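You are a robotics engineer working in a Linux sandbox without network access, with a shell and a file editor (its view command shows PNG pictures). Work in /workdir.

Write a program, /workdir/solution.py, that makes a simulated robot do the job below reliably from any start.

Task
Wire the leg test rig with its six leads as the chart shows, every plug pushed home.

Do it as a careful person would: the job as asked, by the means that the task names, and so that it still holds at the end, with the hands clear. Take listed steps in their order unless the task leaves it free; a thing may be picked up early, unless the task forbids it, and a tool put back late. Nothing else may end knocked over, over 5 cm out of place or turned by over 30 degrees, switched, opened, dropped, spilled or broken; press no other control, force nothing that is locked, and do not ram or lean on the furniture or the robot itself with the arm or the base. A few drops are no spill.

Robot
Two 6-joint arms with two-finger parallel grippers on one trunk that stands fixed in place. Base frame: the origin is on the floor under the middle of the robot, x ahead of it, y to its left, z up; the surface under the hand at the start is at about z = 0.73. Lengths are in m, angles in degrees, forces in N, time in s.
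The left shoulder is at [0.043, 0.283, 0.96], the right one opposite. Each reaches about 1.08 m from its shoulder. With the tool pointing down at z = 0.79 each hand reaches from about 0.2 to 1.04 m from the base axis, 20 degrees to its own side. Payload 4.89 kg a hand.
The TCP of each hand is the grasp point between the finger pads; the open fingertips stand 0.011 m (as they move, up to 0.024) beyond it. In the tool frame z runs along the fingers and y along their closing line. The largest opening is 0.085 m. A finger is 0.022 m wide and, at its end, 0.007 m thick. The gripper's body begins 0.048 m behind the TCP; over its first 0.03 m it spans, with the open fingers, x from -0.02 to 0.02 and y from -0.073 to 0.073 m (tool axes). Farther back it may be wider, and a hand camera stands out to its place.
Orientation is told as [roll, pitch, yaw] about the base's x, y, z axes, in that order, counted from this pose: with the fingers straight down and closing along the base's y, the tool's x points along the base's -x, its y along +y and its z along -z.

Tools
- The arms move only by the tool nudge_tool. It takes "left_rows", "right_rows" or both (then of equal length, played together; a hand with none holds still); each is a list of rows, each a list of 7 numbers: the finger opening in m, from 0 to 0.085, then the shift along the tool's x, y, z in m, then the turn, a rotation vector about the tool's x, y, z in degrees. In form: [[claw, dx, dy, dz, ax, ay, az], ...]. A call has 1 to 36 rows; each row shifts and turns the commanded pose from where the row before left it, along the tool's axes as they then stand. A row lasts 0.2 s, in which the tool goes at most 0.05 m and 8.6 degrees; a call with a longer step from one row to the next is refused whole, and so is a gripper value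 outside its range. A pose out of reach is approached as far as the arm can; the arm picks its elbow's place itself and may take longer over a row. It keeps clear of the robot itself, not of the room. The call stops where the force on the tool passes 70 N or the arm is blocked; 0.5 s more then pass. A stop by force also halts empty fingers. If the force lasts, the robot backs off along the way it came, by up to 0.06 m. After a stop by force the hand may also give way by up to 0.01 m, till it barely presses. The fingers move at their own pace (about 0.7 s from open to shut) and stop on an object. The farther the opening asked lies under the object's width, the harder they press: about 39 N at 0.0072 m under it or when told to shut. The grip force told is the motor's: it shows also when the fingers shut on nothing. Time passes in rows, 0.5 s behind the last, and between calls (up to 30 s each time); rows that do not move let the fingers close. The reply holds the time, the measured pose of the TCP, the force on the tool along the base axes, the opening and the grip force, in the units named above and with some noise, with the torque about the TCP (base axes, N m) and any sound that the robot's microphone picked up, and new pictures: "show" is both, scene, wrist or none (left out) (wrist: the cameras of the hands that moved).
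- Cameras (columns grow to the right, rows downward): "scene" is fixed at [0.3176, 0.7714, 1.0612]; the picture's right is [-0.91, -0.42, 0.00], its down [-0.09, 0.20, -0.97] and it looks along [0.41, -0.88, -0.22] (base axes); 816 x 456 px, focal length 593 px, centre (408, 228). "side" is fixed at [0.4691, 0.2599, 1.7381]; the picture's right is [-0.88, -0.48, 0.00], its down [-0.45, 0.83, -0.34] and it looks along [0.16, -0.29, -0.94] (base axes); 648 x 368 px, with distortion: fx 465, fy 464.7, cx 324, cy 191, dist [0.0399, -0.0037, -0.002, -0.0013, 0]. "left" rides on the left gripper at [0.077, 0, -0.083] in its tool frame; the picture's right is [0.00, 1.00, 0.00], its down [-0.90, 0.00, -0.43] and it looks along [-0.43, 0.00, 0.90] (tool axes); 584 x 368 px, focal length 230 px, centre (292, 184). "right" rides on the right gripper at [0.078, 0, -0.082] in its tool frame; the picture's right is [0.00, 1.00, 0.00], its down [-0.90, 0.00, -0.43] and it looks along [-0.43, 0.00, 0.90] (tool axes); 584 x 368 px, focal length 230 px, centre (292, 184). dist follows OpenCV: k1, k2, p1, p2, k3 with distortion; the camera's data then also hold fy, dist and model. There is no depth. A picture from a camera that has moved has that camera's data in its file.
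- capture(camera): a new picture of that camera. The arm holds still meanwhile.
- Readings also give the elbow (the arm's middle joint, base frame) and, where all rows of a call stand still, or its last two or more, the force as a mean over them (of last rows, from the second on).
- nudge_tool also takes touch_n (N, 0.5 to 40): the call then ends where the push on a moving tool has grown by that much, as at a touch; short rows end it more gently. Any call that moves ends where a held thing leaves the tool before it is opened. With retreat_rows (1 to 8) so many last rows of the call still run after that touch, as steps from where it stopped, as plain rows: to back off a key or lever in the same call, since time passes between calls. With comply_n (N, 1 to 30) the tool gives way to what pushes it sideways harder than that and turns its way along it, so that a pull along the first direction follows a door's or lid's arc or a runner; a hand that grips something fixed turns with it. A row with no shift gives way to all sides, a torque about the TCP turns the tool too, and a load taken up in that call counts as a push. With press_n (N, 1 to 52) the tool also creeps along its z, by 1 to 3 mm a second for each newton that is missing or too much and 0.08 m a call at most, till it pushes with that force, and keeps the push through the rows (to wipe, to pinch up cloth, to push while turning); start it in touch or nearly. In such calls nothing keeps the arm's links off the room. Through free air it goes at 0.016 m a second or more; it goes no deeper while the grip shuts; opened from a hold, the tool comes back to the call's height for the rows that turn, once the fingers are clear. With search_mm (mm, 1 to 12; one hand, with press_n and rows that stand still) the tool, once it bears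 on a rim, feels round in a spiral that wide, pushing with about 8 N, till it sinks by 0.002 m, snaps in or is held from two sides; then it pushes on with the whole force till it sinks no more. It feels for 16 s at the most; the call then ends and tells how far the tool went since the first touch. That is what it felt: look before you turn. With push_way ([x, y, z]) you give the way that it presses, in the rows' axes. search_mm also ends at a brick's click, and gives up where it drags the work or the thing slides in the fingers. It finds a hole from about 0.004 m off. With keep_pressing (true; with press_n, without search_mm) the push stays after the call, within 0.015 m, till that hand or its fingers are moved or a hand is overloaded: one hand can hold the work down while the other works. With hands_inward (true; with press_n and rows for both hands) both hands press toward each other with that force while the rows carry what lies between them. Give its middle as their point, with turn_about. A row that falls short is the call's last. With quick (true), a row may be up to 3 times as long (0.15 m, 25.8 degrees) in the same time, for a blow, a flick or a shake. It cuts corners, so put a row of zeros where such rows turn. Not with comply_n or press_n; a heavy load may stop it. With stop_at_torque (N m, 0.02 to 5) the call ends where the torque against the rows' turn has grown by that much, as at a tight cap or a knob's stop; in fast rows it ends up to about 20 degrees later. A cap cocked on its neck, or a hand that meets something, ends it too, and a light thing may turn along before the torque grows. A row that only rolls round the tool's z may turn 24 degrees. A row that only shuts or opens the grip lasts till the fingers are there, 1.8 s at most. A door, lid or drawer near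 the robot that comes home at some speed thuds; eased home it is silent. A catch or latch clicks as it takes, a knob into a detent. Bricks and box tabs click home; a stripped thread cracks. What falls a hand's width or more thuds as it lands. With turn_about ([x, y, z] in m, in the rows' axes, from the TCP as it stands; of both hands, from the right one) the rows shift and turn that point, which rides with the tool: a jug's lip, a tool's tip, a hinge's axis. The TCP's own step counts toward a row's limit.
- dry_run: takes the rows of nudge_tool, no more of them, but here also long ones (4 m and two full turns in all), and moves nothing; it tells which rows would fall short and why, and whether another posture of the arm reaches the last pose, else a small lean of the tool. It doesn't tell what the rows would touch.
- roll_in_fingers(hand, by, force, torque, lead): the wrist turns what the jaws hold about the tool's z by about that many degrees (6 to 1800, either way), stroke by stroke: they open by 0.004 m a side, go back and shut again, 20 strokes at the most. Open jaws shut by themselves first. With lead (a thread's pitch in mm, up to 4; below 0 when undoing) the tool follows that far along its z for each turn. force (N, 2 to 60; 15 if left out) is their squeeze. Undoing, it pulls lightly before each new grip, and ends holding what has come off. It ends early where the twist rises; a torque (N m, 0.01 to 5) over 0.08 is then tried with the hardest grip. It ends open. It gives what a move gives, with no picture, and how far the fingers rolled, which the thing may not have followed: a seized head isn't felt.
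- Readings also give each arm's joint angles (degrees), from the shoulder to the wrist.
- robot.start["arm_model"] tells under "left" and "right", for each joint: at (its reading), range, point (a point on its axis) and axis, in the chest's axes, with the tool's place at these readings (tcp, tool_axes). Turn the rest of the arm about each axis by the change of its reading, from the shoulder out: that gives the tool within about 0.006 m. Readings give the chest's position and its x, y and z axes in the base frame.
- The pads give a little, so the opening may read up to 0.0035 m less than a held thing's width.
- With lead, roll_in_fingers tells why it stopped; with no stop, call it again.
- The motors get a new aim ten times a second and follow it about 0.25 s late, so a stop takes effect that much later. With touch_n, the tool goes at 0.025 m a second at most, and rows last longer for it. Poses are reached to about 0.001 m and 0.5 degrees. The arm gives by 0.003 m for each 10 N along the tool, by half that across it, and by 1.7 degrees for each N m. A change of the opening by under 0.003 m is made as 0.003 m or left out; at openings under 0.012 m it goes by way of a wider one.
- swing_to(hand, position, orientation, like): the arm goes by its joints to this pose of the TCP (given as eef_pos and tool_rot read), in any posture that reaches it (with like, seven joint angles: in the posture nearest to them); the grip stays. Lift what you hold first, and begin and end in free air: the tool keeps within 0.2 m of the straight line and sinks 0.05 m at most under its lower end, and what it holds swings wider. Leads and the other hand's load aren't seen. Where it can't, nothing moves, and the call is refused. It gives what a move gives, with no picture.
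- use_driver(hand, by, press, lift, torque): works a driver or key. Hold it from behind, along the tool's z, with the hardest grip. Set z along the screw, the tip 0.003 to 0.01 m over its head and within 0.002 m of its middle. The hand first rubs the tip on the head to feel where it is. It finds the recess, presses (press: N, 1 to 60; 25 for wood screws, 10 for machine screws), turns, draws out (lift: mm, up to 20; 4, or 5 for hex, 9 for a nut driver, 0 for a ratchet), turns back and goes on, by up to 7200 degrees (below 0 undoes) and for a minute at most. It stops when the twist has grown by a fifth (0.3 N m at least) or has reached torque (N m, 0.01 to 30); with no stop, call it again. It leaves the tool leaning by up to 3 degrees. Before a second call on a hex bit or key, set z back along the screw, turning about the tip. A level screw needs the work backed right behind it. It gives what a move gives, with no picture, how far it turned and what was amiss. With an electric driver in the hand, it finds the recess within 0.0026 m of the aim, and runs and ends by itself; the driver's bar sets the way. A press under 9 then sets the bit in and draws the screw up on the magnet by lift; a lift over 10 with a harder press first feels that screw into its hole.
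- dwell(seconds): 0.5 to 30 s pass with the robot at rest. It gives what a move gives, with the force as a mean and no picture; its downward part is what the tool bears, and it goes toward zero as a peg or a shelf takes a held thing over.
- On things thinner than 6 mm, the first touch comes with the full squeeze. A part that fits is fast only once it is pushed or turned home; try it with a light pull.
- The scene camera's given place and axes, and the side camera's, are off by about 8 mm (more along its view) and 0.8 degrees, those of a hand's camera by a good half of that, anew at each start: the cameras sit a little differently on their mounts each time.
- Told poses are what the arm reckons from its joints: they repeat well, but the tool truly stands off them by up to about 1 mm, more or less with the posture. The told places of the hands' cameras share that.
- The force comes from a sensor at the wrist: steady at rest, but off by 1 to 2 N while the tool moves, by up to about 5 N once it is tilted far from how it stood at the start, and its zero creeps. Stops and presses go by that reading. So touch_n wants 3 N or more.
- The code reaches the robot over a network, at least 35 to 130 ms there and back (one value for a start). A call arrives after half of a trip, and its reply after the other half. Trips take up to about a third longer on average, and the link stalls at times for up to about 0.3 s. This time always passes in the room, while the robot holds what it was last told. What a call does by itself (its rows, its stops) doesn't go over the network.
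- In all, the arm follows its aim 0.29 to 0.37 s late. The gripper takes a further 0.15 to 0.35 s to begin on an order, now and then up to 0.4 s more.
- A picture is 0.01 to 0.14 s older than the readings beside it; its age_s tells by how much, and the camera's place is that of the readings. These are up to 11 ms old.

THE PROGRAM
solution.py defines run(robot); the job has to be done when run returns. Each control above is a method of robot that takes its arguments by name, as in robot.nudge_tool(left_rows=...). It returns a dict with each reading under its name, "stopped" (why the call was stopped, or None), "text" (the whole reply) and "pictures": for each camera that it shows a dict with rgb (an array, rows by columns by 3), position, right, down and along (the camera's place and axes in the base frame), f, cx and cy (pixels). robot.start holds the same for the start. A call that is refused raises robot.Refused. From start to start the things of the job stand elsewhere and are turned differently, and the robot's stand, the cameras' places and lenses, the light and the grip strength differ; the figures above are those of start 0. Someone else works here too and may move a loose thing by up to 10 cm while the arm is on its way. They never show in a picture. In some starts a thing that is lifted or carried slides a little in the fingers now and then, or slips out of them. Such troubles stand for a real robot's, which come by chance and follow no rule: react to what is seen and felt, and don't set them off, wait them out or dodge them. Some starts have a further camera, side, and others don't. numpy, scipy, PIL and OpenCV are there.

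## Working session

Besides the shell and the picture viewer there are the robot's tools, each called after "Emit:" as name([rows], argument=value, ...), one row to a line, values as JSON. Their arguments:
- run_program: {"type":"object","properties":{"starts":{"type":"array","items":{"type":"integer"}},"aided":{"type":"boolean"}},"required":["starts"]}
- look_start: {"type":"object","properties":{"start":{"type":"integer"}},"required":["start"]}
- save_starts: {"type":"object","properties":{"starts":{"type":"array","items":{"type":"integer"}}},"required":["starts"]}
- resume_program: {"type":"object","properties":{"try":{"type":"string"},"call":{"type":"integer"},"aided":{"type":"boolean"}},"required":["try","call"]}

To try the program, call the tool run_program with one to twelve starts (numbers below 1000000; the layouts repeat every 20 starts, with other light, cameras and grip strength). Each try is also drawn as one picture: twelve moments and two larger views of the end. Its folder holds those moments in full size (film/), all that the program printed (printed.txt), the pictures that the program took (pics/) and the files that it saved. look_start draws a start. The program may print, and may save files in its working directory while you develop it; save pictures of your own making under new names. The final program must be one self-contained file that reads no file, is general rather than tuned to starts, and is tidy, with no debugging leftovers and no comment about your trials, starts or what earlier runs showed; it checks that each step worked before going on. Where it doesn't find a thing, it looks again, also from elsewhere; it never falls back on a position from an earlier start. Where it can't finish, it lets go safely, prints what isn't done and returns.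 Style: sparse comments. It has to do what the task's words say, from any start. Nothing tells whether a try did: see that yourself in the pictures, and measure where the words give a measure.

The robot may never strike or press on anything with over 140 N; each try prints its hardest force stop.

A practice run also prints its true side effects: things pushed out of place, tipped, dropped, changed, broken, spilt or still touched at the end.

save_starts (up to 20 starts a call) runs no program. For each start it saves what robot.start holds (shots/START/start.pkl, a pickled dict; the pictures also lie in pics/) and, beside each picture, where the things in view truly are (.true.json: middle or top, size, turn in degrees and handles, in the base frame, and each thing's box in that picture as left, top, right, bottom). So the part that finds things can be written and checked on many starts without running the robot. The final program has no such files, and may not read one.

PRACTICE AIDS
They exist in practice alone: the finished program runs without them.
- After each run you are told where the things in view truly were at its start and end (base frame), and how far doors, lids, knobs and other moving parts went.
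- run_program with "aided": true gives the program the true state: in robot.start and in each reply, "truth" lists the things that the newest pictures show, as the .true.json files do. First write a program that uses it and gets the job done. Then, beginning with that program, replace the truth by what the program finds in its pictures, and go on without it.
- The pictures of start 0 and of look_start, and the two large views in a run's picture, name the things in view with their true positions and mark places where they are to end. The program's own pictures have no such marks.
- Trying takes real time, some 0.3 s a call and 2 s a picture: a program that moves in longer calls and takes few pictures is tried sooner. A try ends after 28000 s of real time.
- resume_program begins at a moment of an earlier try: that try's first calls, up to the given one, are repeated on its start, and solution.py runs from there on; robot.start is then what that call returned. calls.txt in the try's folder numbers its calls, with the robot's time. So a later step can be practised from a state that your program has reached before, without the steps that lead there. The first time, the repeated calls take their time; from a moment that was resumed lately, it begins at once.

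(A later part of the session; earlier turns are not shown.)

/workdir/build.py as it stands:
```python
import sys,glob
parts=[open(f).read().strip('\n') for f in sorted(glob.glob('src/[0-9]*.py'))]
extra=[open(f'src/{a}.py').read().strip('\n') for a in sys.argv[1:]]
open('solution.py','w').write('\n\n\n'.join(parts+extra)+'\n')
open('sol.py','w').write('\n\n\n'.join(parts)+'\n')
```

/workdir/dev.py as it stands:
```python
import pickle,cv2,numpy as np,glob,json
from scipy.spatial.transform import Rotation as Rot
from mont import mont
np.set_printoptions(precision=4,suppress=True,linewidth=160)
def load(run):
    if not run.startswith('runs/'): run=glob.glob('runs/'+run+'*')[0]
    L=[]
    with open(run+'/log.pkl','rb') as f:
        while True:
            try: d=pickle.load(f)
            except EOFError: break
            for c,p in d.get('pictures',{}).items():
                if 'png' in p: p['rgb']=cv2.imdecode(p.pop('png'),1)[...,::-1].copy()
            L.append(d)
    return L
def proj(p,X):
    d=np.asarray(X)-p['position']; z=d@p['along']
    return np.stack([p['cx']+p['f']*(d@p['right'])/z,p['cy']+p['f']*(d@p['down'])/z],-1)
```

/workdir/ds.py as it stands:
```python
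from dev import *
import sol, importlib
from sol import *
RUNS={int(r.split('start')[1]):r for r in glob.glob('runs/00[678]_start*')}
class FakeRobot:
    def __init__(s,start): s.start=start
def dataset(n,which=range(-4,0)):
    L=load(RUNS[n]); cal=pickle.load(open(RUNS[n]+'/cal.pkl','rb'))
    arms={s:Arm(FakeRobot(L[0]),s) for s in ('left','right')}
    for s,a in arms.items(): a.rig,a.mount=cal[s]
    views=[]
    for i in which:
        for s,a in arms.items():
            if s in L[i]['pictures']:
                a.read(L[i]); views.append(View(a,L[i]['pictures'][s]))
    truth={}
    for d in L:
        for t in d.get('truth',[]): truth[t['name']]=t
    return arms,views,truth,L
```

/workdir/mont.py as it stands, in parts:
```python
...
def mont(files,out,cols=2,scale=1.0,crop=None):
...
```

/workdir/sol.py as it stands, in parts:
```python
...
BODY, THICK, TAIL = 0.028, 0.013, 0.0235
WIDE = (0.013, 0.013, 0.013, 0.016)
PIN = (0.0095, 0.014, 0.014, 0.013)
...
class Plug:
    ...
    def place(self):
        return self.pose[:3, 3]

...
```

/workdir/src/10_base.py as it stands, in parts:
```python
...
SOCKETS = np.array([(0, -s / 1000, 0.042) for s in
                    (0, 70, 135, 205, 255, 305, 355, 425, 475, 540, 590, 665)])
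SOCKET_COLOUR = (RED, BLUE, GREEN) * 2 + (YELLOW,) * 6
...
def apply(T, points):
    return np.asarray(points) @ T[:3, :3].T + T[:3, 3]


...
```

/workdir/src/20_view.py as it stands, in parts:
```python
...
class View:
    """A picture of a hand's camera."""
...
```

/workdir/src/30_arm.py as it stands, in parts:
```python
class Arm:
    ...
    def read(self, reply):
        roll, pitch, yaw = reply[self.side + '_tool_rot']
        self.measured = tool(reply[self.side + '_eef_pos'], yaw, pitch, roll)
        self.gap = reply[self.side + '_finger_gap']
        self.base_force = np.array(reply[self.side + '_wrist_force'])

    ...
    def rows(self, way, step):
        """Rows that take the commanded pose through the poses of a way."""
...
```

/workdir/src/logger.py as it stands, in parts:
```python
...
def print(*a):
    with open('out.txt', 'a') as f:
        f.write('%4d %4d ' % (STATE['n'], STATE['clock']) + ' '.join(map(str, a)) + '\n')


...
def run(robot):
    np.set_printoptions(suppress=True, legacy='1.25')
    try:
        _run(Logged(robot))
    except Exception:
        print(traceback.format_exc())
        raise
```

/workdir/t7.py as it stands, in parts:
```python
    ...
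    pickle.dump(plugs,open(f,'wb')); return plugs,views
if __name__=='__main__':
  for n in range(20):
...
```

```bash
cd /workdir
cut -c1-170 runs/009_start17/out.txt | sed 's/scene 12 \[.*\] clicked/clicked/' | head -150
```

```text
  13   31 clicked []
  13   31 MOVE green [-0.03  -0.194  0.006] -15 -> 2 [-10.      -0.002    0.016    0.0015   0.    ] 0.0 ['G2:0.5', 'R3:1.4', 'B4:1.5', 'Y8:0.6', 'Y6:0.6', 'Y10:0.6']
  15   43   hover 0.8 [-0.1 -0.1  0.2]
  17   46   down False [ 0.6 -0.1 -0.2] [-0.10000615  0.79999923  0.        ]
  19   48   gap 0.0132 [-0.00000538  0.7         0.7       ]
  19   48   held 0.73 [0.2 1.5 0. ]
  20   55   carry None 0.0132 [-0.10000154  0.19999923 -0.3       ]
  21   56   slid 0.72 0.4 [ 0.3  0.2 -0.1] y 1.76
  21   56   socket 0.94 [ 0.    0.31 -0.2 ]
  24   59   ready [-0.04 -0.14  0.01] [-0.20000615  0.79999846 -0.5       ]
  25   61   push1 False 6.5 [-3.29997386 -3.40002537  1.5       ]
  26   64   push2 False snap [0.5 1.5 0. ] [-7.89997463 -3.30006075  1.7       ]
  34   80 clicked [2]
  34   80 MOVE green [-0.053 -0.28   0.007] -25 -> 5 [-10.      -0.002    0.016    0.0015   0.    ] 0.1 ['G5:0.3', 'B4:1.5', 'R3:1.4', 'Y8:0.6', 'Y6:0.6', 'Y10:0.6']
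  36   93   hover 0.81 [ 0.3 -0.  -0.3]
  38   96   down False [-0.1  0.1  0. ] [ 0.19999539  0.60000154 -0.4       ]
  40   98   gap 0.0128 [ 0.19999616  0.50000154 -0.2       ]
  40   98   held 0.72 [ 0.2  1.6 -0. ]
  41  104   carry None 0.0128 [ 0.09999462  0.70000077 -0.3       ]
  42  105   slid 0.84 0.9 [ 0.7 -0.3  0.1] y 1.26
  42  105   socket 0.98 [ 0.   -0.01  0.38]
  46  109   ready [-0.48  0.15 -0.28] [ 0.09999462  0.70000077 -0.6       ]
  47  111   push1 False 6.8 [-2.89997155 -3.7000223  -0.6       ]
  48  114   push2 False snap [ 0.3  1.3 -0.1] [-8.19997078 -3.80006305  1.1       ]
  56  130 clicked [2, 5]
  56  130 MOVE blue [-0.151 -0.279  0.007] 34 -> 4 [-10.      -0.002    0.016    0.0015   0.    ] 0.1 ['B4:1.5', 'Y6:0.6', 'Y8:0.6', 'R3:1.4', 'Y10:0.6']
  58  142   hover 0.81 [-0.1 -0.  -0.4]
  60  145   down False [-0.2 -0.2  0.2] [ 0.19999692  0.40000154 -0.1       ]
  62  147   gap 0.0128 [ 0.19999692  0.40000154 -0.1       ]
  62  147   held 0.78 [0.2 1.3 0. ]
  63  156   carry None 0.0128 [-0.40000231  0.29999692  0.1       ]
  64  157   slid 0.77 1.0 [-0.1  0.2 -0.6] y 1.52
  64  157   socket 0.97 [ 0.    0.15 -0.14]
  68  162   ready [-0.12 -0.46  0.32] [ 0.09999462  0.70000077 -0.6       ]
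  69  164   push1 False 6.9 [-2.99998462 -2.00002307  1.        ]
  70  166   push2 False snap [ 0.2  1.6 -0.1] [-8.09998385 -2.10006228  1.7       ]
  78  182 clicked [2, 4, 5]
  78  182 MOVE blue [-0.193 -0.173  0.006] 77 -> 1 [-10.      -0.002    0.016    0.0015   0.    ] 0.7 ['B1:1.4', 'Y6:0.6', 'Y8:0.6', 'R3:1.4', 'Y10:0.6']
  80  196   hover 0.81 [-0.1  0.3  0.1]
  82  199   down False [ 0.6 -0.2  0.2] [-0.00000231  0.3         0.4       ]
  84  201   gap 0.0128 [0.09999846 0.20000077 0.1       ]
  84  201   held 0.84 [-0.2  0.8  0. ]
  85  213   carry None 0.0132 [0.59999616 0.50000461 0.        ]
  86  214   slid 0.6 1.3 [-0.5  0.4 -0.3] y 1.28
  86  214   socket 0.93 [0.   0.12 0.32]
  90  218   ready [-0.02  0.56  0.8 ] [ 0.19999923  0.10000154 -0.3       ]
  91  221   push1 False 8.0 [-4.79998385 -2.10003691  0.8       ]
  92  223   push2 False None [ 2.5  1.3 -0.2] [-13.59998385  -2.10010457   2.2       ]
 100  239 clicked [2, 4, 5]
 100  239 MOVE red [-0.048 -0.005  0.007] 2 -> 3 [-10.      -0.002    0.016    0.0015   0.    ] 0.0 ['R3:1.4', 'Y8:0.6', 'Y6:0.6', 'Y10:0.6']
 102  250   hover 0.78 [-0.4  0.2 -0.2]
 104  254   down False [ 0.5 -0.2 -0.3] [ 0.09999692  0.40000077 -0.1       ]
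 106  256   gap 0.0132 [-0.10000308  0.39999923  0.3       ]
 106  256   held 0.7 [0.3 1.3 0. ]
 107  268   carry None 0.0128 [ 0.19999539  0.60000154 -0.2       ]
 108  269   slid 0.77 0.3 [ 0.3  0.3 -0.2] y 1.55
 108  269   socket 0.99 [0.   0.31 0.33]
 112  274   ready [ 0.23  0.89 -0.  ] [ 0.29999692  0.40000231 -0.3       ]
 113  275   push1 False 7.3 [-4.3999877  -1.60003383  0.3       ]
 114  278   push2 False None [ 3.3  1.6 -0.2] [-15.79999308  -0.90012149   2.9       ]
 122  294 clicked [2, 4, 5]
 122  294 MOVE red [-0.072  0.018  0.008] 54 -> 0 [-10.      -0.002    0.016    0.0015   0.    ] 0.4 ['R0:0.6', 'Y6:0.6', 'Y8:0.6', 'Y10:0.6']
 124  306   hover 0.81 [ 0.   0.1 -1.1]
 126  310   down False [-0.1  0.1 -0.6] [0.3        0.00000231 0.4       ]
 128  312   gap 0.0132 [0.39999923 0.10000308 0.9       ]
 128  312   held 0.77 [0.1 0.8 0. ]
 129  318   carry None 0.0132 [ 0.29999769  0.30000231 -0.4       ]
 130  319   slid 0.62 2.2 [-0.9  0.4 -0.6] y 1.2
 130  319   socket 0.97 [ 0.   -0.   -0.22]
 134  323   ready [0.41 0.42 0.3 ] [ 0.39999462  0.70000308 -0.2       ]
 135  325   push1 False 7.2 [-3.79998462 -2.00002922  1.3       ]
 136  327   push2 False None [ 2.9  1.4 -0.2] [-14.09999231  -1.00010842   4.        ]
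 144  344 clicked [2, 4, 5]
 144  344 MOVE yellow [-0.099 -0.363  0.007] 10 -> 6 [-10.      -0.002    0.016    0.0015   0.    ] 0.0 ['Y6:0.6', 'Y8:0.6', 'Y10:0.6']
 146  356   hover 0.69 [ 0.1  0.1 -0.1]
 148  359   down False [ 0.7 -0.1 -0.3] [ 0.89975203 -0.30074288  1.9       ]
 150  362   gap 0.0161 [ 0.79999973 -0.00066043  1.5       ]
 150  362   held 0.67 [-0.2 -0.3 -0. ]
 151  368   carry None 0.0161 [ 0.39966965 -0.40033008  1.7       ]
 152  370   slid 0.49 0.5 [ 0.4 -0.4 -0.3] y -0.75
 152  370   socket 0.97 [ 0.    0.07 -0.14]
 156  374   ready [0.03 0.76 0.  ] [ 0.89991714 -0.10074295  0.7       ]
 157  376   push1 False 6.8 [-2.39950386  0.60198107 -1.1       ]
 158  378   push2 False snap [ 0.1 -0.5  0. ] [-8.10090533 -1.09331281  1.1       ]
 166  393 clicked [2, 4, 5, 6]
 166  393 MOVE yellow [-0.052 -0.434  0.007] -27 -> 7 [-10.      -0.002    0.016    0.0015   0.    ] 0.1 ['Y7:0.3', 'Y8:0.6', 'Y10:0.6']
 168  405   hover 0.76 [-0.1 -0.4 -0.1]
 170  408   down False [-0.6 -0.6  0.3] [ 0.79991717 -0.10066039  1.6       ]
 172  411   gap 0.0161 [ 0.69999976 -0.00057787  1.7       ]
 172  411   held 0.61 [0.6 0.2 0. ]
 173  416   carry None 0.0161 [ 0.69999976 -0.00057787  1.3       ]
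 174  417   slid 0.47 1.4 [ 0.  -0.5 -0.9] y -0.31
 174  417   socket 0.88 [0.   0.12 0.02]
 176  419   ready [-0.12 -0.12 -0.01] [ 0.79942185 -0.70066019  1.4       ]
 177  421   push1 False 7.4 [-5.90065842 -0.79512908 -0.1       ]
 178  423   push2 False snap [-0.5 -0.4  0.3] [-7.80164841 -1.99356016  1.4       ]
 186  438 clicked [2, 4, 5
 186  438 MOVE yellow [-0.061 -0.509  0.006] -15 -> 8 [-10.      -0.002    0.016    0.0015   0.    ] 0.0 ['Y8:0.6', 'Y10:0.6']
 188  451   hover 0.71 [ 0.3 -0.1  0.1]
 190  454   down False [-0.4 -0.1 -0.3] [ 0.79983462 -0.20066036  1.4       ]
 192  456   gap 0.0161 [ 0.79975207 -0.30066032  1.4       ]
 192  456   held 0.47 [0.4 0.4 0. ]
 193  462   carry None 0.0161 [ 0.09991741 -0.10008252  0.9       ]
 194  463   slid 0.46 1.4 [ 0.1 -0.4 -0.9] y -0.03
 194  463   socket 0.91 [0.   0.21 0.15]
 198  467   ready [-0.03  0.02 -0.41] [ 0.59983469 -0.20049525  1.7       ]
 199  470   push1 False 7.7 [-6.00090604 -1.09504643 -0.1       ]
 200  472   push2 False None [ 2.5 -0.3 -0.1] [-7.79950202  0.60643895 -3.1       ]
 208  487 scene 12 [(0, -3.6, 0.73), (3, -5.0, 0.88), (1, -3.4, 0.9), (4, -1.3, 0.93), (2, 0.5, 0.88), (5, -0.6, 0.94), (6, -0.4, 0.82), (7, -0.6, 0.64), (8, -1.3, 0.7)] 
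 208  487 MOVE yellow [-0.069 -0.563  0.006] -39 -> 9 [-10.      -0.002    0.016    0.0015   0.    ] 0.2 ['Y9:0.4', 'Y10:0.6']
 210  500   hover 0.76 [-0.3 -0.3  0.6]
 212  503   down False [-0.4 -0.3  0.3] [ 0.39999986 -0.00033021  1.1       ]
 214  505   gap 0.0161 [ 0.39991731 -0.10033018  1.7       ]
 214  505   held 0.63 [0.9 0.7 0. ]
 215  511   carry None 0.0161 [ 0.79991717 -0.10066039  2.        ]
 216  512   slid 0.49 1.2 [ 0.1 -0.5 -0.9] y 0.18
 216  512   socket 0.92 [ 0.    0.22 -0.1 ]
 220  516   ready [-0.36 -0.3  -0.62] [ 0.19925695 -0.9001648   1.2       ]
 221  518   push1 False 8.0 [-5.60107128 -1.29537657  0.9       ]
 222  521   push2 False None [ 2.8 -0.1 -0. ] [-15.20205865  -2.48745105   4.3       ]
 230  535 scene 12 [(0, -4.1, 0.8), (3, -5.1, 0.88), (1, -3.7, 0.9), (4, -1.3, 0.93), (2, 0.2, 0.89), (5, -0.5, 0.95), (6, -0.4, 0.81), (7, 0.8, 0.65), (8, -1.2, 0.69), (
 230  535 MOVE yellow [-0.061 -0.636  0.006] 23 -> 10 [-10.      -0.002    0.016    0.0015   0.    ] 0.1 ['Y10:0.6']
 232  548   hover 0.81 [0.4 0.3 0.1]
 234  551   down False [-0.6  0.  -0.5] [ 0.79942185 -0.70066019  1.8       ]
 236  554   gap 0.0161 [ 0.99942179 -0.70082529  1.7       ]
 236  554   held 0.75 [ 0.3 -0.6  0. ]
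 237  560   carry None 0.0161 [ 0.49975217 -0.30041266  1.6       ]
 238  561   slid 0.57 0.8 [-0.  -0.2 -0.2] y -0.77
 238  561   socket 0.91 [ 0.   -0.    0.25]
 241  564   ready [ 0.06 -0.1  -0.21] [ 0.99933923 -0.80082526  1.3       ]
 242  567   push1 False 6.6 [-1.79942151  0.70148572  0.9       ]
 243  569   push2 False snap [-0.3 -0.2  0. ] [-7.19974989  0.30594374  2.7       ]
 251  584 scene 12 [(0, -3.8, 0.73), (3, -5.1, 0.86), (1, -3.5, 0.9), (4, -1.4, 0.92), (2, 0.4, 0.87), (5, -0.6, 0.95), (6, -0.6, 0.82), (7, -0.9, 0.61), (8, -1.2, 0.72),
 251  584 MOVE yellow [-0.038 -0.674  0.007] -20 -> 11 [-10.      -0.002    0.016    0.0015   0.    ] 0.0 ['Y11:0.2']
 253  596   hover 0.78 [ 0.9 -0.4 -0.2]
 255  600   down False [ 0.9 -1.  -0.2] [ 0.79917419 -1.00066009  1.4       ]
 257  602   gap 0.0161 [ 0.19933951 -0.80016483  2.1       ]
 257  602   held 0.48 [-0.5 -0.2  0. ]
 258  607   carry None 0.0161 [ 0.29991734 -0.10024763  1.3       ]
 259  608   slid 0.54 1.3 [-0.3 -0.5 -0.4] y -0.58
 259  608   socket 0.88 [ 0.   -0.05 -0.23]
 263  612   ready [0.17 0.07 0.09] [-0.00024766 -0.2999999   1.2       ]
 264  614   push1 False 8.2 [-6.19983278  0.20511824  4.        ]
 265  617   push2 False snap [ 0.4 -0.2 -0.1] [-7.4006579  -0.79389078  3.7       ]
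 273  632 scene 12 [(0, -3.9, 0.75), (3, -5.2, 0.84), (1, -3.7, 0.9), (4, -1.3, 0.93), (2, 0.3, 0.88), (5, -0.6, 0.94), (6, -0.6, 0.77), (7, 0.7, 0.63), (8, -1.4, 0.68), 
```

```bash
cd /workdir && for s in 3 0 6; do echo "== $s"; grep -v -E "hover 0.[6-9]|down False|gap 0.01[236]|held 0|carry None|socket 0.[89]|ready|push1 False|scene|push2 False snap|slid 0.[4-9]+ [012]\." runs/009_start$s/out.txt | sed -E "s/\[-?[0-9.]+ +-0.00[27] .*\] ([0-9.]+) \[.*/ cost \1/; s/([0-9]\.[0-9]{3})[0-9]+/\1/g; s/ +/ /g" | cut -c1-150; done
```

```text
== 3
 13 32 MOVE blue [-0.043 -0.062 0.007] 5 -> 1 cost 0.0
 35 81 MOVE blue [-0.036 -0.151 0.006] 5 -> 4 cost 0.0
 57 133 MOVE red [-0.082 -0.018 0.006] -35 -> 3 cost 0.1
 92 198 push1 True 8.3 [-2.100 -0.098 2.1 ]
 102 227 MOVE yellow [-0.04 -0.391 0.007] 12 -> 6 cost 0.0
 124 277 MOVE yellow [-0.03 -0.435 0.007] -16 -> 7 cost 0.0
 132 303 slid 0.71 1.5 [-0.1 -0.2 -1. ] y -0.79
 146 327 MOVE green [-0.122 -0.31 0.006] 10 -> 5 cost 0.0
 168 379 MOVE green [-0.125 -0.209 0.007] 44 -> 2 cost 5.4
 176 409 slid 0.25 0.7 [0.2 0.2 0.3] y -0.2
 185 435 MOVE green [-0.162 -0.219 0.007] 50 -> 2 cost 0.3
 199 474 push2 False None [ 3.2 0.3 -0.2] [-14.700 -1.088 2.9 ]
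 207 490 MOVE red [-0.08 -0.017 0.007] 3 -> 3 cost 0.7
 229 547 MOVE red [-0.054 -0.008 0.008] 40 -> 0 cost 0.2
 253 592 push2 False None [ 2.7 -0.6 -0.3] [-16.299 0.812 5.2 ]
 261 609 MOVE yellow [-0.025 -0.64 0.007] 8 -> 11 cost 0.0
 283 658 MOVE yellow [-0.031 -0.586 0.005] 16 -> 10 cost 0.0
 305 707 MOVE yellow [-0.159 -0.478 0.006] -5 -> 8 cost 0.0
 327 759 MOVE yellow [-0.107 -0.575 0.006] -63 -> 9 cost 0.5
== 0
 13 34 MOVE green [-0.028 -0.234 0.007] -2 -> [-0.09 -0.294 0.006] cost 0.0
 28 77 MOVE red [-0.085 0.03 0.007] 28 -> 0 cost 0.1
 62 141 MOVE red [-0.036 -0.061 0.007] 26 -> 3 cost 0.2
 70 169 slid 0.83 0.6 [ 0.8 -0.5 -0.3] y -1.19
 90 203 MOVE blue [-0.223 -0.322 0.006] -51 -> 4 cost 0.7
 104 245 push2 False None [ 2.7 -0.8 -0.1] [-12.994 2.625 3. ]
 112 263 MOVE blue [-0.095 -0.171 0.007] 23 -> 1 cost 6.3
 116 277 down True [-0. -0.2 8. ] [ 0.499 -0.400 2.7 ]
 123 292 MOVE blue [-0.092 -0.172 0.007] 22 -> 1 cost 6.3
 127 308 down True [ 0. -1.1 7.1] [ 0.499 -0.100 2.8 ]
 134 323 MOVE blue [-0.089 -0.172 0.007] 21 -> 1 cost 6.3
 141 347 carry stopped in row 5 (left hand): the force on the tool changed by as much as was asked; the commanded pose now lies on the row's line, as 
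 142 349 carry stopped in row 3 (left hand): the force on the tool changed by as much as was asked; the commanded pose now lies on the row's line, as 
 143 351 HEARD pop
 150 366 MOVE red [-0.019 -0.193 0.006] -28 -> 3 cost 1.0
 158 392 slid 0.73 0.8 [-0.1 0.2 -0.3] y -1.22
 164 401 push2 False None [ 2.6 -0.5 -0.6] [-16.293 3.231 2.9 ]
 172 418 MOVE blue [-0.065 -0.129 0.007] 23 -> 1 cost 0.1
 186 453 push2 False None [ 2.1 -1.3 -0.4] [-8.592 3.716 1.6 ]
 194 469 MOVE green [-0.09 -0.295 0.007] -13 -> 2 cost 0.2
 208 508 push2 False None [ 3. -0.7 -0.1] [-15.091 4.429 3.4 ]
 216 524 MOVE green [-0.082 -0.32 0.007] -47 -> 5 cost 0.3
 229 556 push1 True 11.7 [-0.798 0.601 0.8 ]
 238 576 MOVE yellow [-0.066 -0.49 0.007] -31 -> 9 cost 0.1
 246 602 slid 0.72 0.9 [ 0.3 -0.1 -0.5] y 0.33
 260 627 MOVE yellow [-0.05 -0.468 0.006] 18 -> 8 cost 0.0
 282 674 MOVE yellow [-0.086 -0.652 0.006] -28 -> 10 cost 0.1
 304 724 MOVE yellow [-0.104 -0.7 0.006] -63 -> 11 cost 0.5
 326 775 MOVE yellow [-0.142 -0.432 0.006] 19 -> 7 cost 0.0
 348 825 MOVE yellow [-0.105 -0.324 0.007] 61 -> 6 cost 0.5
 356 851 slid 0.62 2.4 [-0.5 -0. -0.9] y 0.59
 361 857 push1 True 11.5 [0.198 0.900 0.5 ]
 367 865 push1 True 11.6 [-0.200 0.399 -0.2 ]
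 374 875 push2 False None [ 2.6 -0.4 -0. ] [-14.297 -1.917 3.3 ]
== 6
 13 31 MOVE yellow [-0.157 -0.511 0.006] 9 -> 8 cost 0.0
 35 82 MOVE yellow [-0.105 -0.576 0.006] -61 -> 9 cost 0.5
 43 110 slid 0.72 1.1 [-0.1 0.4 -0.4] y -0.32
 49 119 push2 False None [ 2.5 -0.8 -0. ] [-14.301 0.773 3. ]
 57 135 MOVE green [-0.061 -0.213 0.006] 22 -> 2 cost 0.1
 79 185 MOVE blue [-0.148 -0.186 0.006] 38 -> [-0.19 -0.216 0.006] cost 2.1
 94 228 MOVE green [-0.026 -0.294 0.006] -16 -> 5 cost 0.2
 102 252 slid 0.82 0.4 [-0. -0.2 -0.2] y 0.11
 116 277 MOVE red [-0.117 0.023 0.007] -22 -> 0 cost 0.1
 130 313 push2 False None [ 2.8 -0.3 -0.3] [-14.999 1.603 4.6 ]
 138 329 MOVE red [-0.15 -0.085 0.006] -46 -> 3 cost 0.3
 160 384 MOVE blue [-0.175 -0.161 0.006] 1 -> 1 cost 0.0
 182 439 MOVE blue [-0.161 -0.227 0.007] -69 -> 4 cost 2.8
 190 468 slid 0.73 0.9 [-0. -0.7 -0.4] y 0.07
 204 493 MOVE yellow [-0.026 -0.406 0.006] 8 -> 7 cost 0.0
 226 540 MOVE yellow [-0.033 -0.352 0.006] 14 -> 6 cost 0.2
 248 588 MOVE yellow [-0.116 -0.647 0.006] 7 -> 10 cost 0.0
 270 638 MOVE yellow [-0.091 -0.696 0.006] -54 -> 11 cost 0.4
 284 672 push2 False None [ 2.8 -0.3 -0. ] [-13.902 1.473 1.6 ]
```

```bash
cd /workdir && cat > sc.py <<'EOF'
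from ds import *
import sys
PAL=[(60,60,240),(240,130,40),(60,200,40),(20,210,240)]
def scenes(run):
    if not run.startswith('runs/'): run=glob.glob('runs/'+run)[0]
    out=[]
    with open(run+'/scenes.pkl','rb') as f:
        while True:
            try: d=pickle.load(f)
            except EOFError: break
            ps=[]
            for q in d['plugs']:
                p=Plug(q['colour'],q['pose']); p.__dict__.update(q); ps.append(p)
            for p in ps: p.mate=None if p.mate is None else ps[p.mate]
            d['plugs']=ps; out.append(d)
    return out
def draw(plugs,label='',S=0.7,y0=0.12,y1=-0.76,x1=-0.31):
    im=np.zeros((int(-x1*1000*S)+6,int((y0-y1)*1000*S),3),np.uint8)
    def px(p): p=np.asarray(p); return np.int32(np.stack([(y0-p[...,1])*1000*S,-p[...,0]*1000*S+5],-1)*8)
    for k in range(12): cv2.circle(im,tuple(px(SOCKETS[k]).tolist()),20,PAL[SOCKET_COLOUR[k]],-1,shift=3)
    segs=[]
    for p in plugs:
        col=PAL[p.colour]; w=WIDE[p.colour]/2
        poly=px(apply(p.pose,[(-TAIL,0,0),(-.014,-.004,0),(-.014,-w,0),(.014,-w,0),(.014,-.002,0),(.014+PIN[p.colour],0,0),(.014,.002,0),(.014,w,0),(-.014,w,0),(-.014,.004,0)]))
        segs.append((p.place[2],'p',poly,col,p.socket is not None))
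        for a,b in zip(p.cable[:-1],p.cable[1:]): segs.append((a[2],'c',px([a,b]),col,a[2]>0.015))
    for z,kind,poly,col,hi in sorted(segs,key=lambda s:s[0]):
        if kind=='p':
            cv2.fillPoly(im,[poly],col if hi else tuple(c*0.6 for c in col),cv2.LINE_AA,3)
        else: cv2.polylines(im,[poly],False,col if hi else tuple(c*0.6 for c in col),2 if hi else 1,cv2.LINE_AA,3)
    cv2.putText(im,label,(3,im.shape[0]-6),0,0.5,(255,255,255),1); im[-1]=90; im[:,-1]=90
    return im
def views_at(L,d,calls=None):
    arms={s:Arm(FakeRobot(L[0]),s) for s in ('left','right')}
    for s,a in arms.items(): a.rig,a.mount=d['cal'][s]
    vs=[]
    for i in calls if calls is not None else range(d['n']-d['count']+1,d['n']+1):
        for s,a in arms.items():
            if s in L[i]['pictures']: a.read(L[i]); vs.append(View(a,L[i]['pictures'][s]))
    return vs
if __name__=='__main__':
    S=scenes(sys.argv[1]); kw={}
    for a in sys.argv[2:]:
        if a=='L': kw=dict(y1=-0.42)
        elif a=='R': kw=dict(y0=-0.25)
        else: lo,hi=map(int,a.split('-')); S=[d for d in S if lo<=d['n']<=hi]
    mont([draw(d['plugs'],str(d['n'])+('' if d['sure'] else '?'),**kw) for d in S],'v/a.png',4 if kw else 3)
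EOF
python3 sc.py 009_start0
```

```text
(no output)
```

View /workdir/v/a.png

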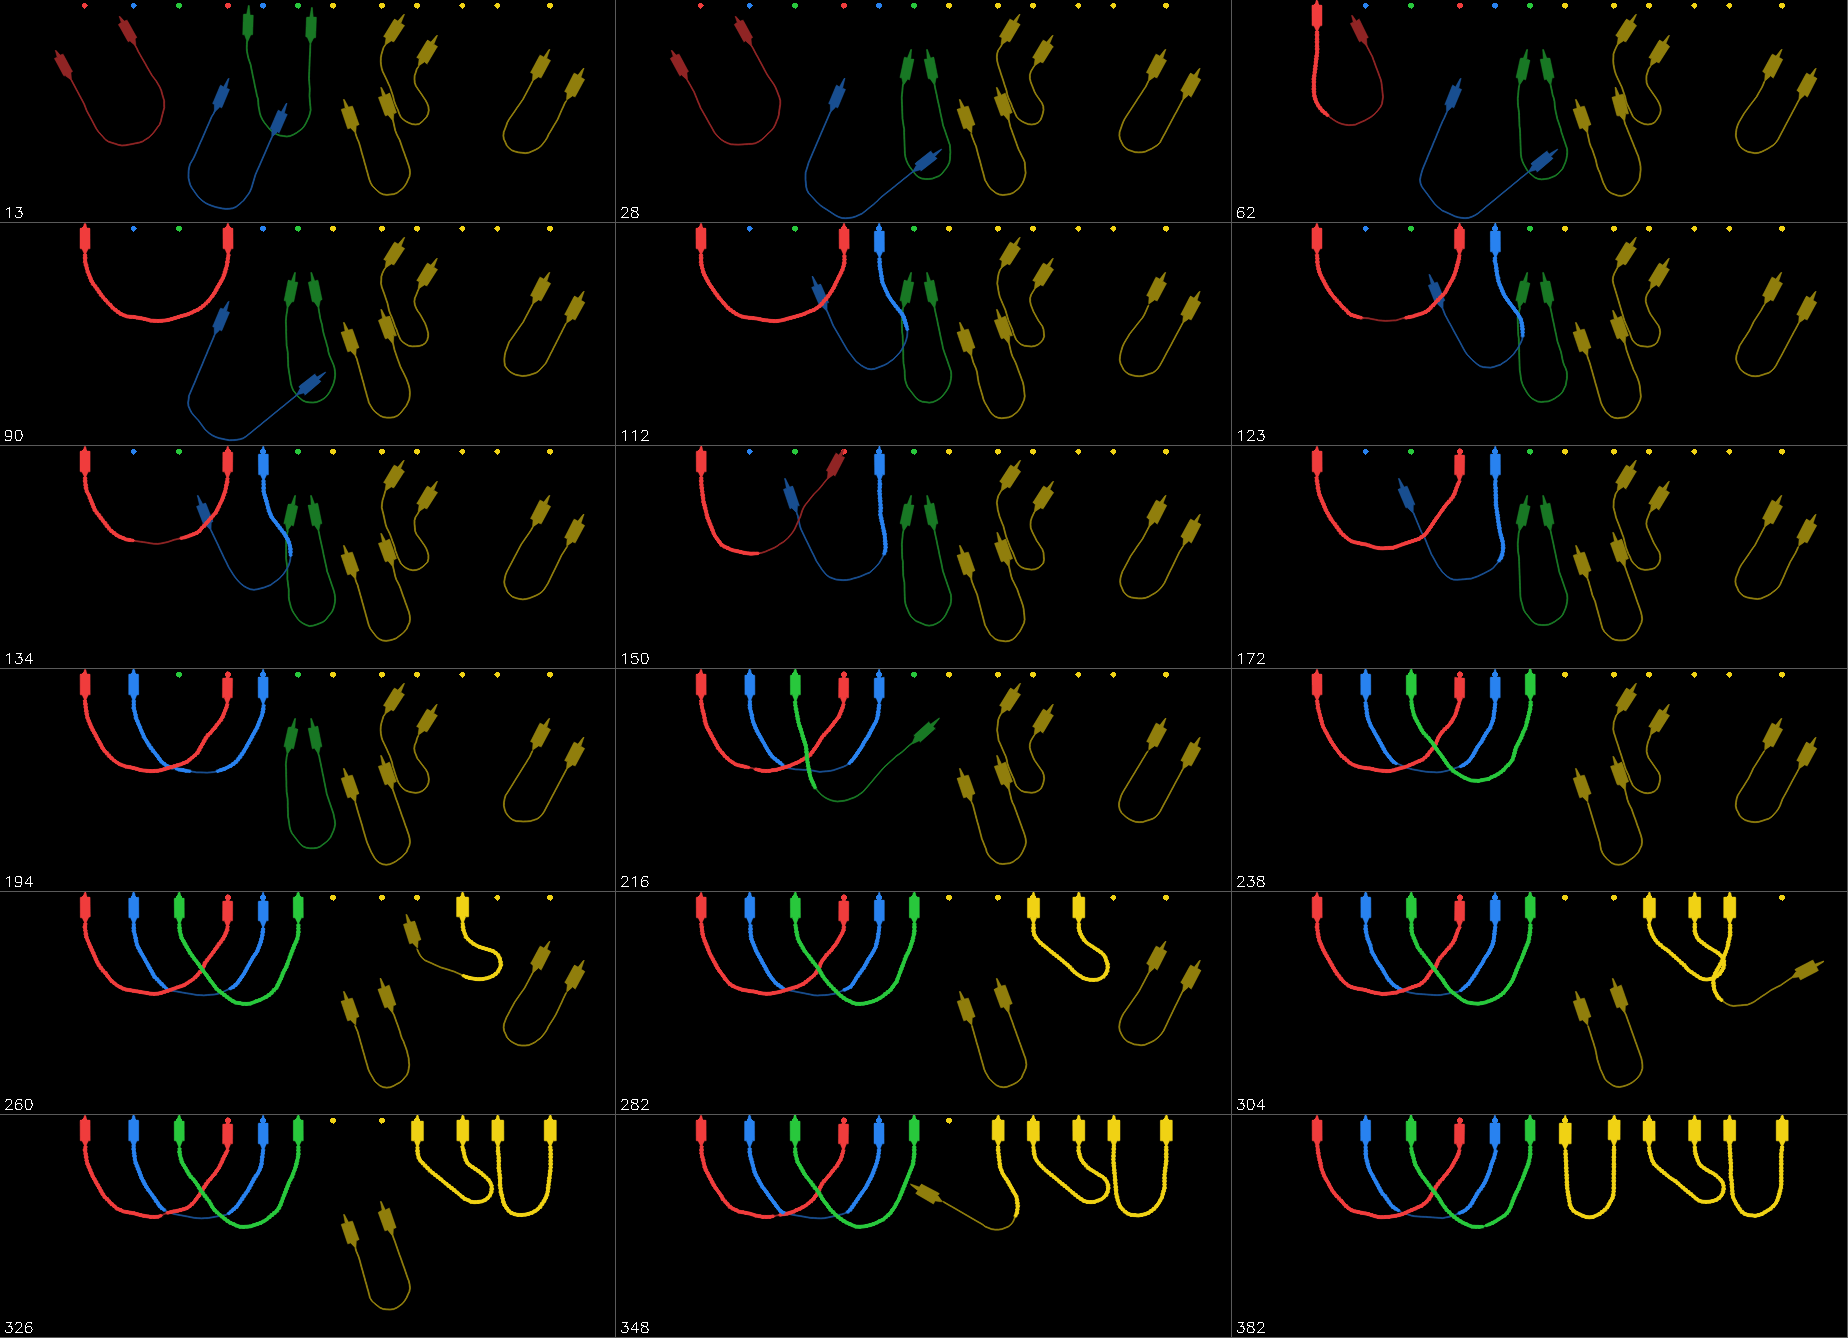

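```bash
cd /workdir && python3 - <<'EOF'
from sc import *
L=load('009_start17')
for lo,hi,s in ((107,116,'left'),(151,159,'right'),(85,93,'left')):
    for i in range(lo,hi):
        d=L[i]; rows=np.array(d['args'].get(s+'_rows',[[0]*7]))
        print(i,len(rows),(rows[:,1:4].sum(0)*1000).round(2),rows[:,4:].sum(0).round(2),np.array(d[s+'_eef_pos'])*1000,d[s+'_tool_rot'],d[s+'_wrist_force'],d.get('heard'))
    print()
print([ (i,L[i].get('heard')) for i in range(198,205)])
EOF
```

```text
107 10 [ -12.63 -199.87  -33.67] [0.26 0.2  1.5 ] [664.4  96.3 792.6] [0.1, -9.9, 0.2] [0.2, 0.6, -0.2] None
108 2 [0. 0. 0.] [0. 0. 0.] [664.3  96.3 792.7] [0.1, -9.8, 0.2] [0.0, 0.4, -0.3] None
109 1 [-11.53   0.31   1.99] [ 0.  0. -0.] [675.9  96.3 792.7] [0.1, -9.8, 0.2] [0.1, 0.5, -0.1] None
110 2 [-0.31  0.74  0.16] [ 0.13 -0.    0.2 ] [676.8  97.1 791.8] [0.1, -9.8, -0.3] [0.1, 0.3, -0.4] None
111 2 [ 0.43 -0.06 -0.89] [ 0.05  0.   -0.3 ] [676.   97.7 792.8] [0.1, -9.8, -0.3] [0.1, 0.3, -0.6] None
112 2 [-0.19 -0.66  0.24] [ 0.05  0.   -0.3 ] [676.   96.1 792.6] [0.1, -9.8, 0.1] [0.3, 0.4, -0.3] None
113 5 [-7.39  0.    1.28] [-0. -0.  0.] [682.5  95.2 792.9] [0.0, -9.6, 0.0] [-4.4, -1.6, 0.3] None
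114 8 [-8.38  0.    1.45] [-0. -0. -0.] [686.7  95.4 792.9] [0.0, -9.1, 0.0] [-15.8, -0.9, 2.9] None
115 1 [ 2.02  0.   -0.35] [ 0.  0. -0.] [686.6  95.4 792.7] [0.0, -9.4, 0.0] [-10.8, -1.2, 3.7] None

151 6 [-62.87   2.71 -24.7 ] [1.61 0.   9.13] [663.7 -55.  792.9] [0.0, -10.1, 0.3] [0.4, -0.4, 1.7] None
152 2 [0. 0. 0.] [0. 0. 0.] [663.6 -55.  793. ] [0.0, -10.0, 0.3] [0.3, -0.5, 1.6] None
153 1 [-11.52   0.07   2.03] [ 0. -0.  0.] [675.3 -55.1 792.8] [0.0, -10.0, 0.3] [0.3, 0.0, 1.0] None
154 2 [ 0.56  0.05 -0.1 ] [0.04 0.   0.25] [675.2 -54.9 792.7] [0.0, -10.0, -0.2] [0.2, 0.0, 1.5] None
155 2 [ 0.45 -0.16 -0.18] [-0.04  0.   -0.24] [673.9 -54.8 793. ] [0.0, -10.0, 0.3] [0.7, 0.0, 0.5] None
156 2 [-0.78 -0.26  0.34] [0.04 0.   0.25] [674.7 -55.8 792.8] [0.0, -10.0, -0.2] [0.9, -0.1, 0.7] None
157 8 [-10.83  -0.     1.91] [ 0. -0.  0.] [685.  -55.  792.6] [0.1, -9.7, -0.2] [-2.4, 0.6, -1.1] None
158 8 [-8.37 -0.    1.48] [ 0. -0. -0.] [691.8 -54.5 792.8] [0.0, -9.6, -0.2] [-8.1, -1.1, 1.1] snap

85 15 [-168.26   -9.9    -6.6 ] [13.35  0.   75.71] [660.9 231.6 793. ] [0.0, -10.0, -0.2] [0.6, 0.5, 0.0] None
86 2 [0. 0. 0.] [0. 0. 0.] [660.9 231.6 793.2] [0.0, -10.0, -0.2] [0.3, 0.8, -0.1] None
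87 1 [-11.53   0.12   2.03] [-0. -0. -0.] [671.8 231.4 793.3] [0.0, -10.0, -0.2] [-0.2, 0.3, -0.9] None
88 2 [0.07 0.45 0.29] [-0.03  0.   -0.2 ] [672.4 232.4 793.4] [0.0, -10.0, -0.2] [-0.1, 0.4, -0.6] None
89 2 [ 0.68 -0.55  0.29] [-0.03  0.   -0.2 ] [671.8 231.2 793.1] [0.0, -10.0, 0.4] [0.0, 0.1, -0.4] None
90 2 [0.03 0.65 0.1 ] [0.07 0.   0.39] [671.8 231.3 792.2] [0.0, -10.0, -0.1] [0.2, 0.1, -0.3] None
91 9 [-11.82   0.     2.08] [ 0. -0.  0.] [681.9 230.8 793. ] [-0.2, -9.8, -0.3] [-4.8, -2.1, 0.8] None
92 8 [-8.37  0.    1.48] [ 0. -0.  0.] [687.5 230.6 793.3] [-0.1, -9.3, -0.3] [-13.6, -2.1, 2.2] None

[(198, None), (199, None), (200, None), (201, 'snap'), (202, None), (203, None), (204, None)]
```

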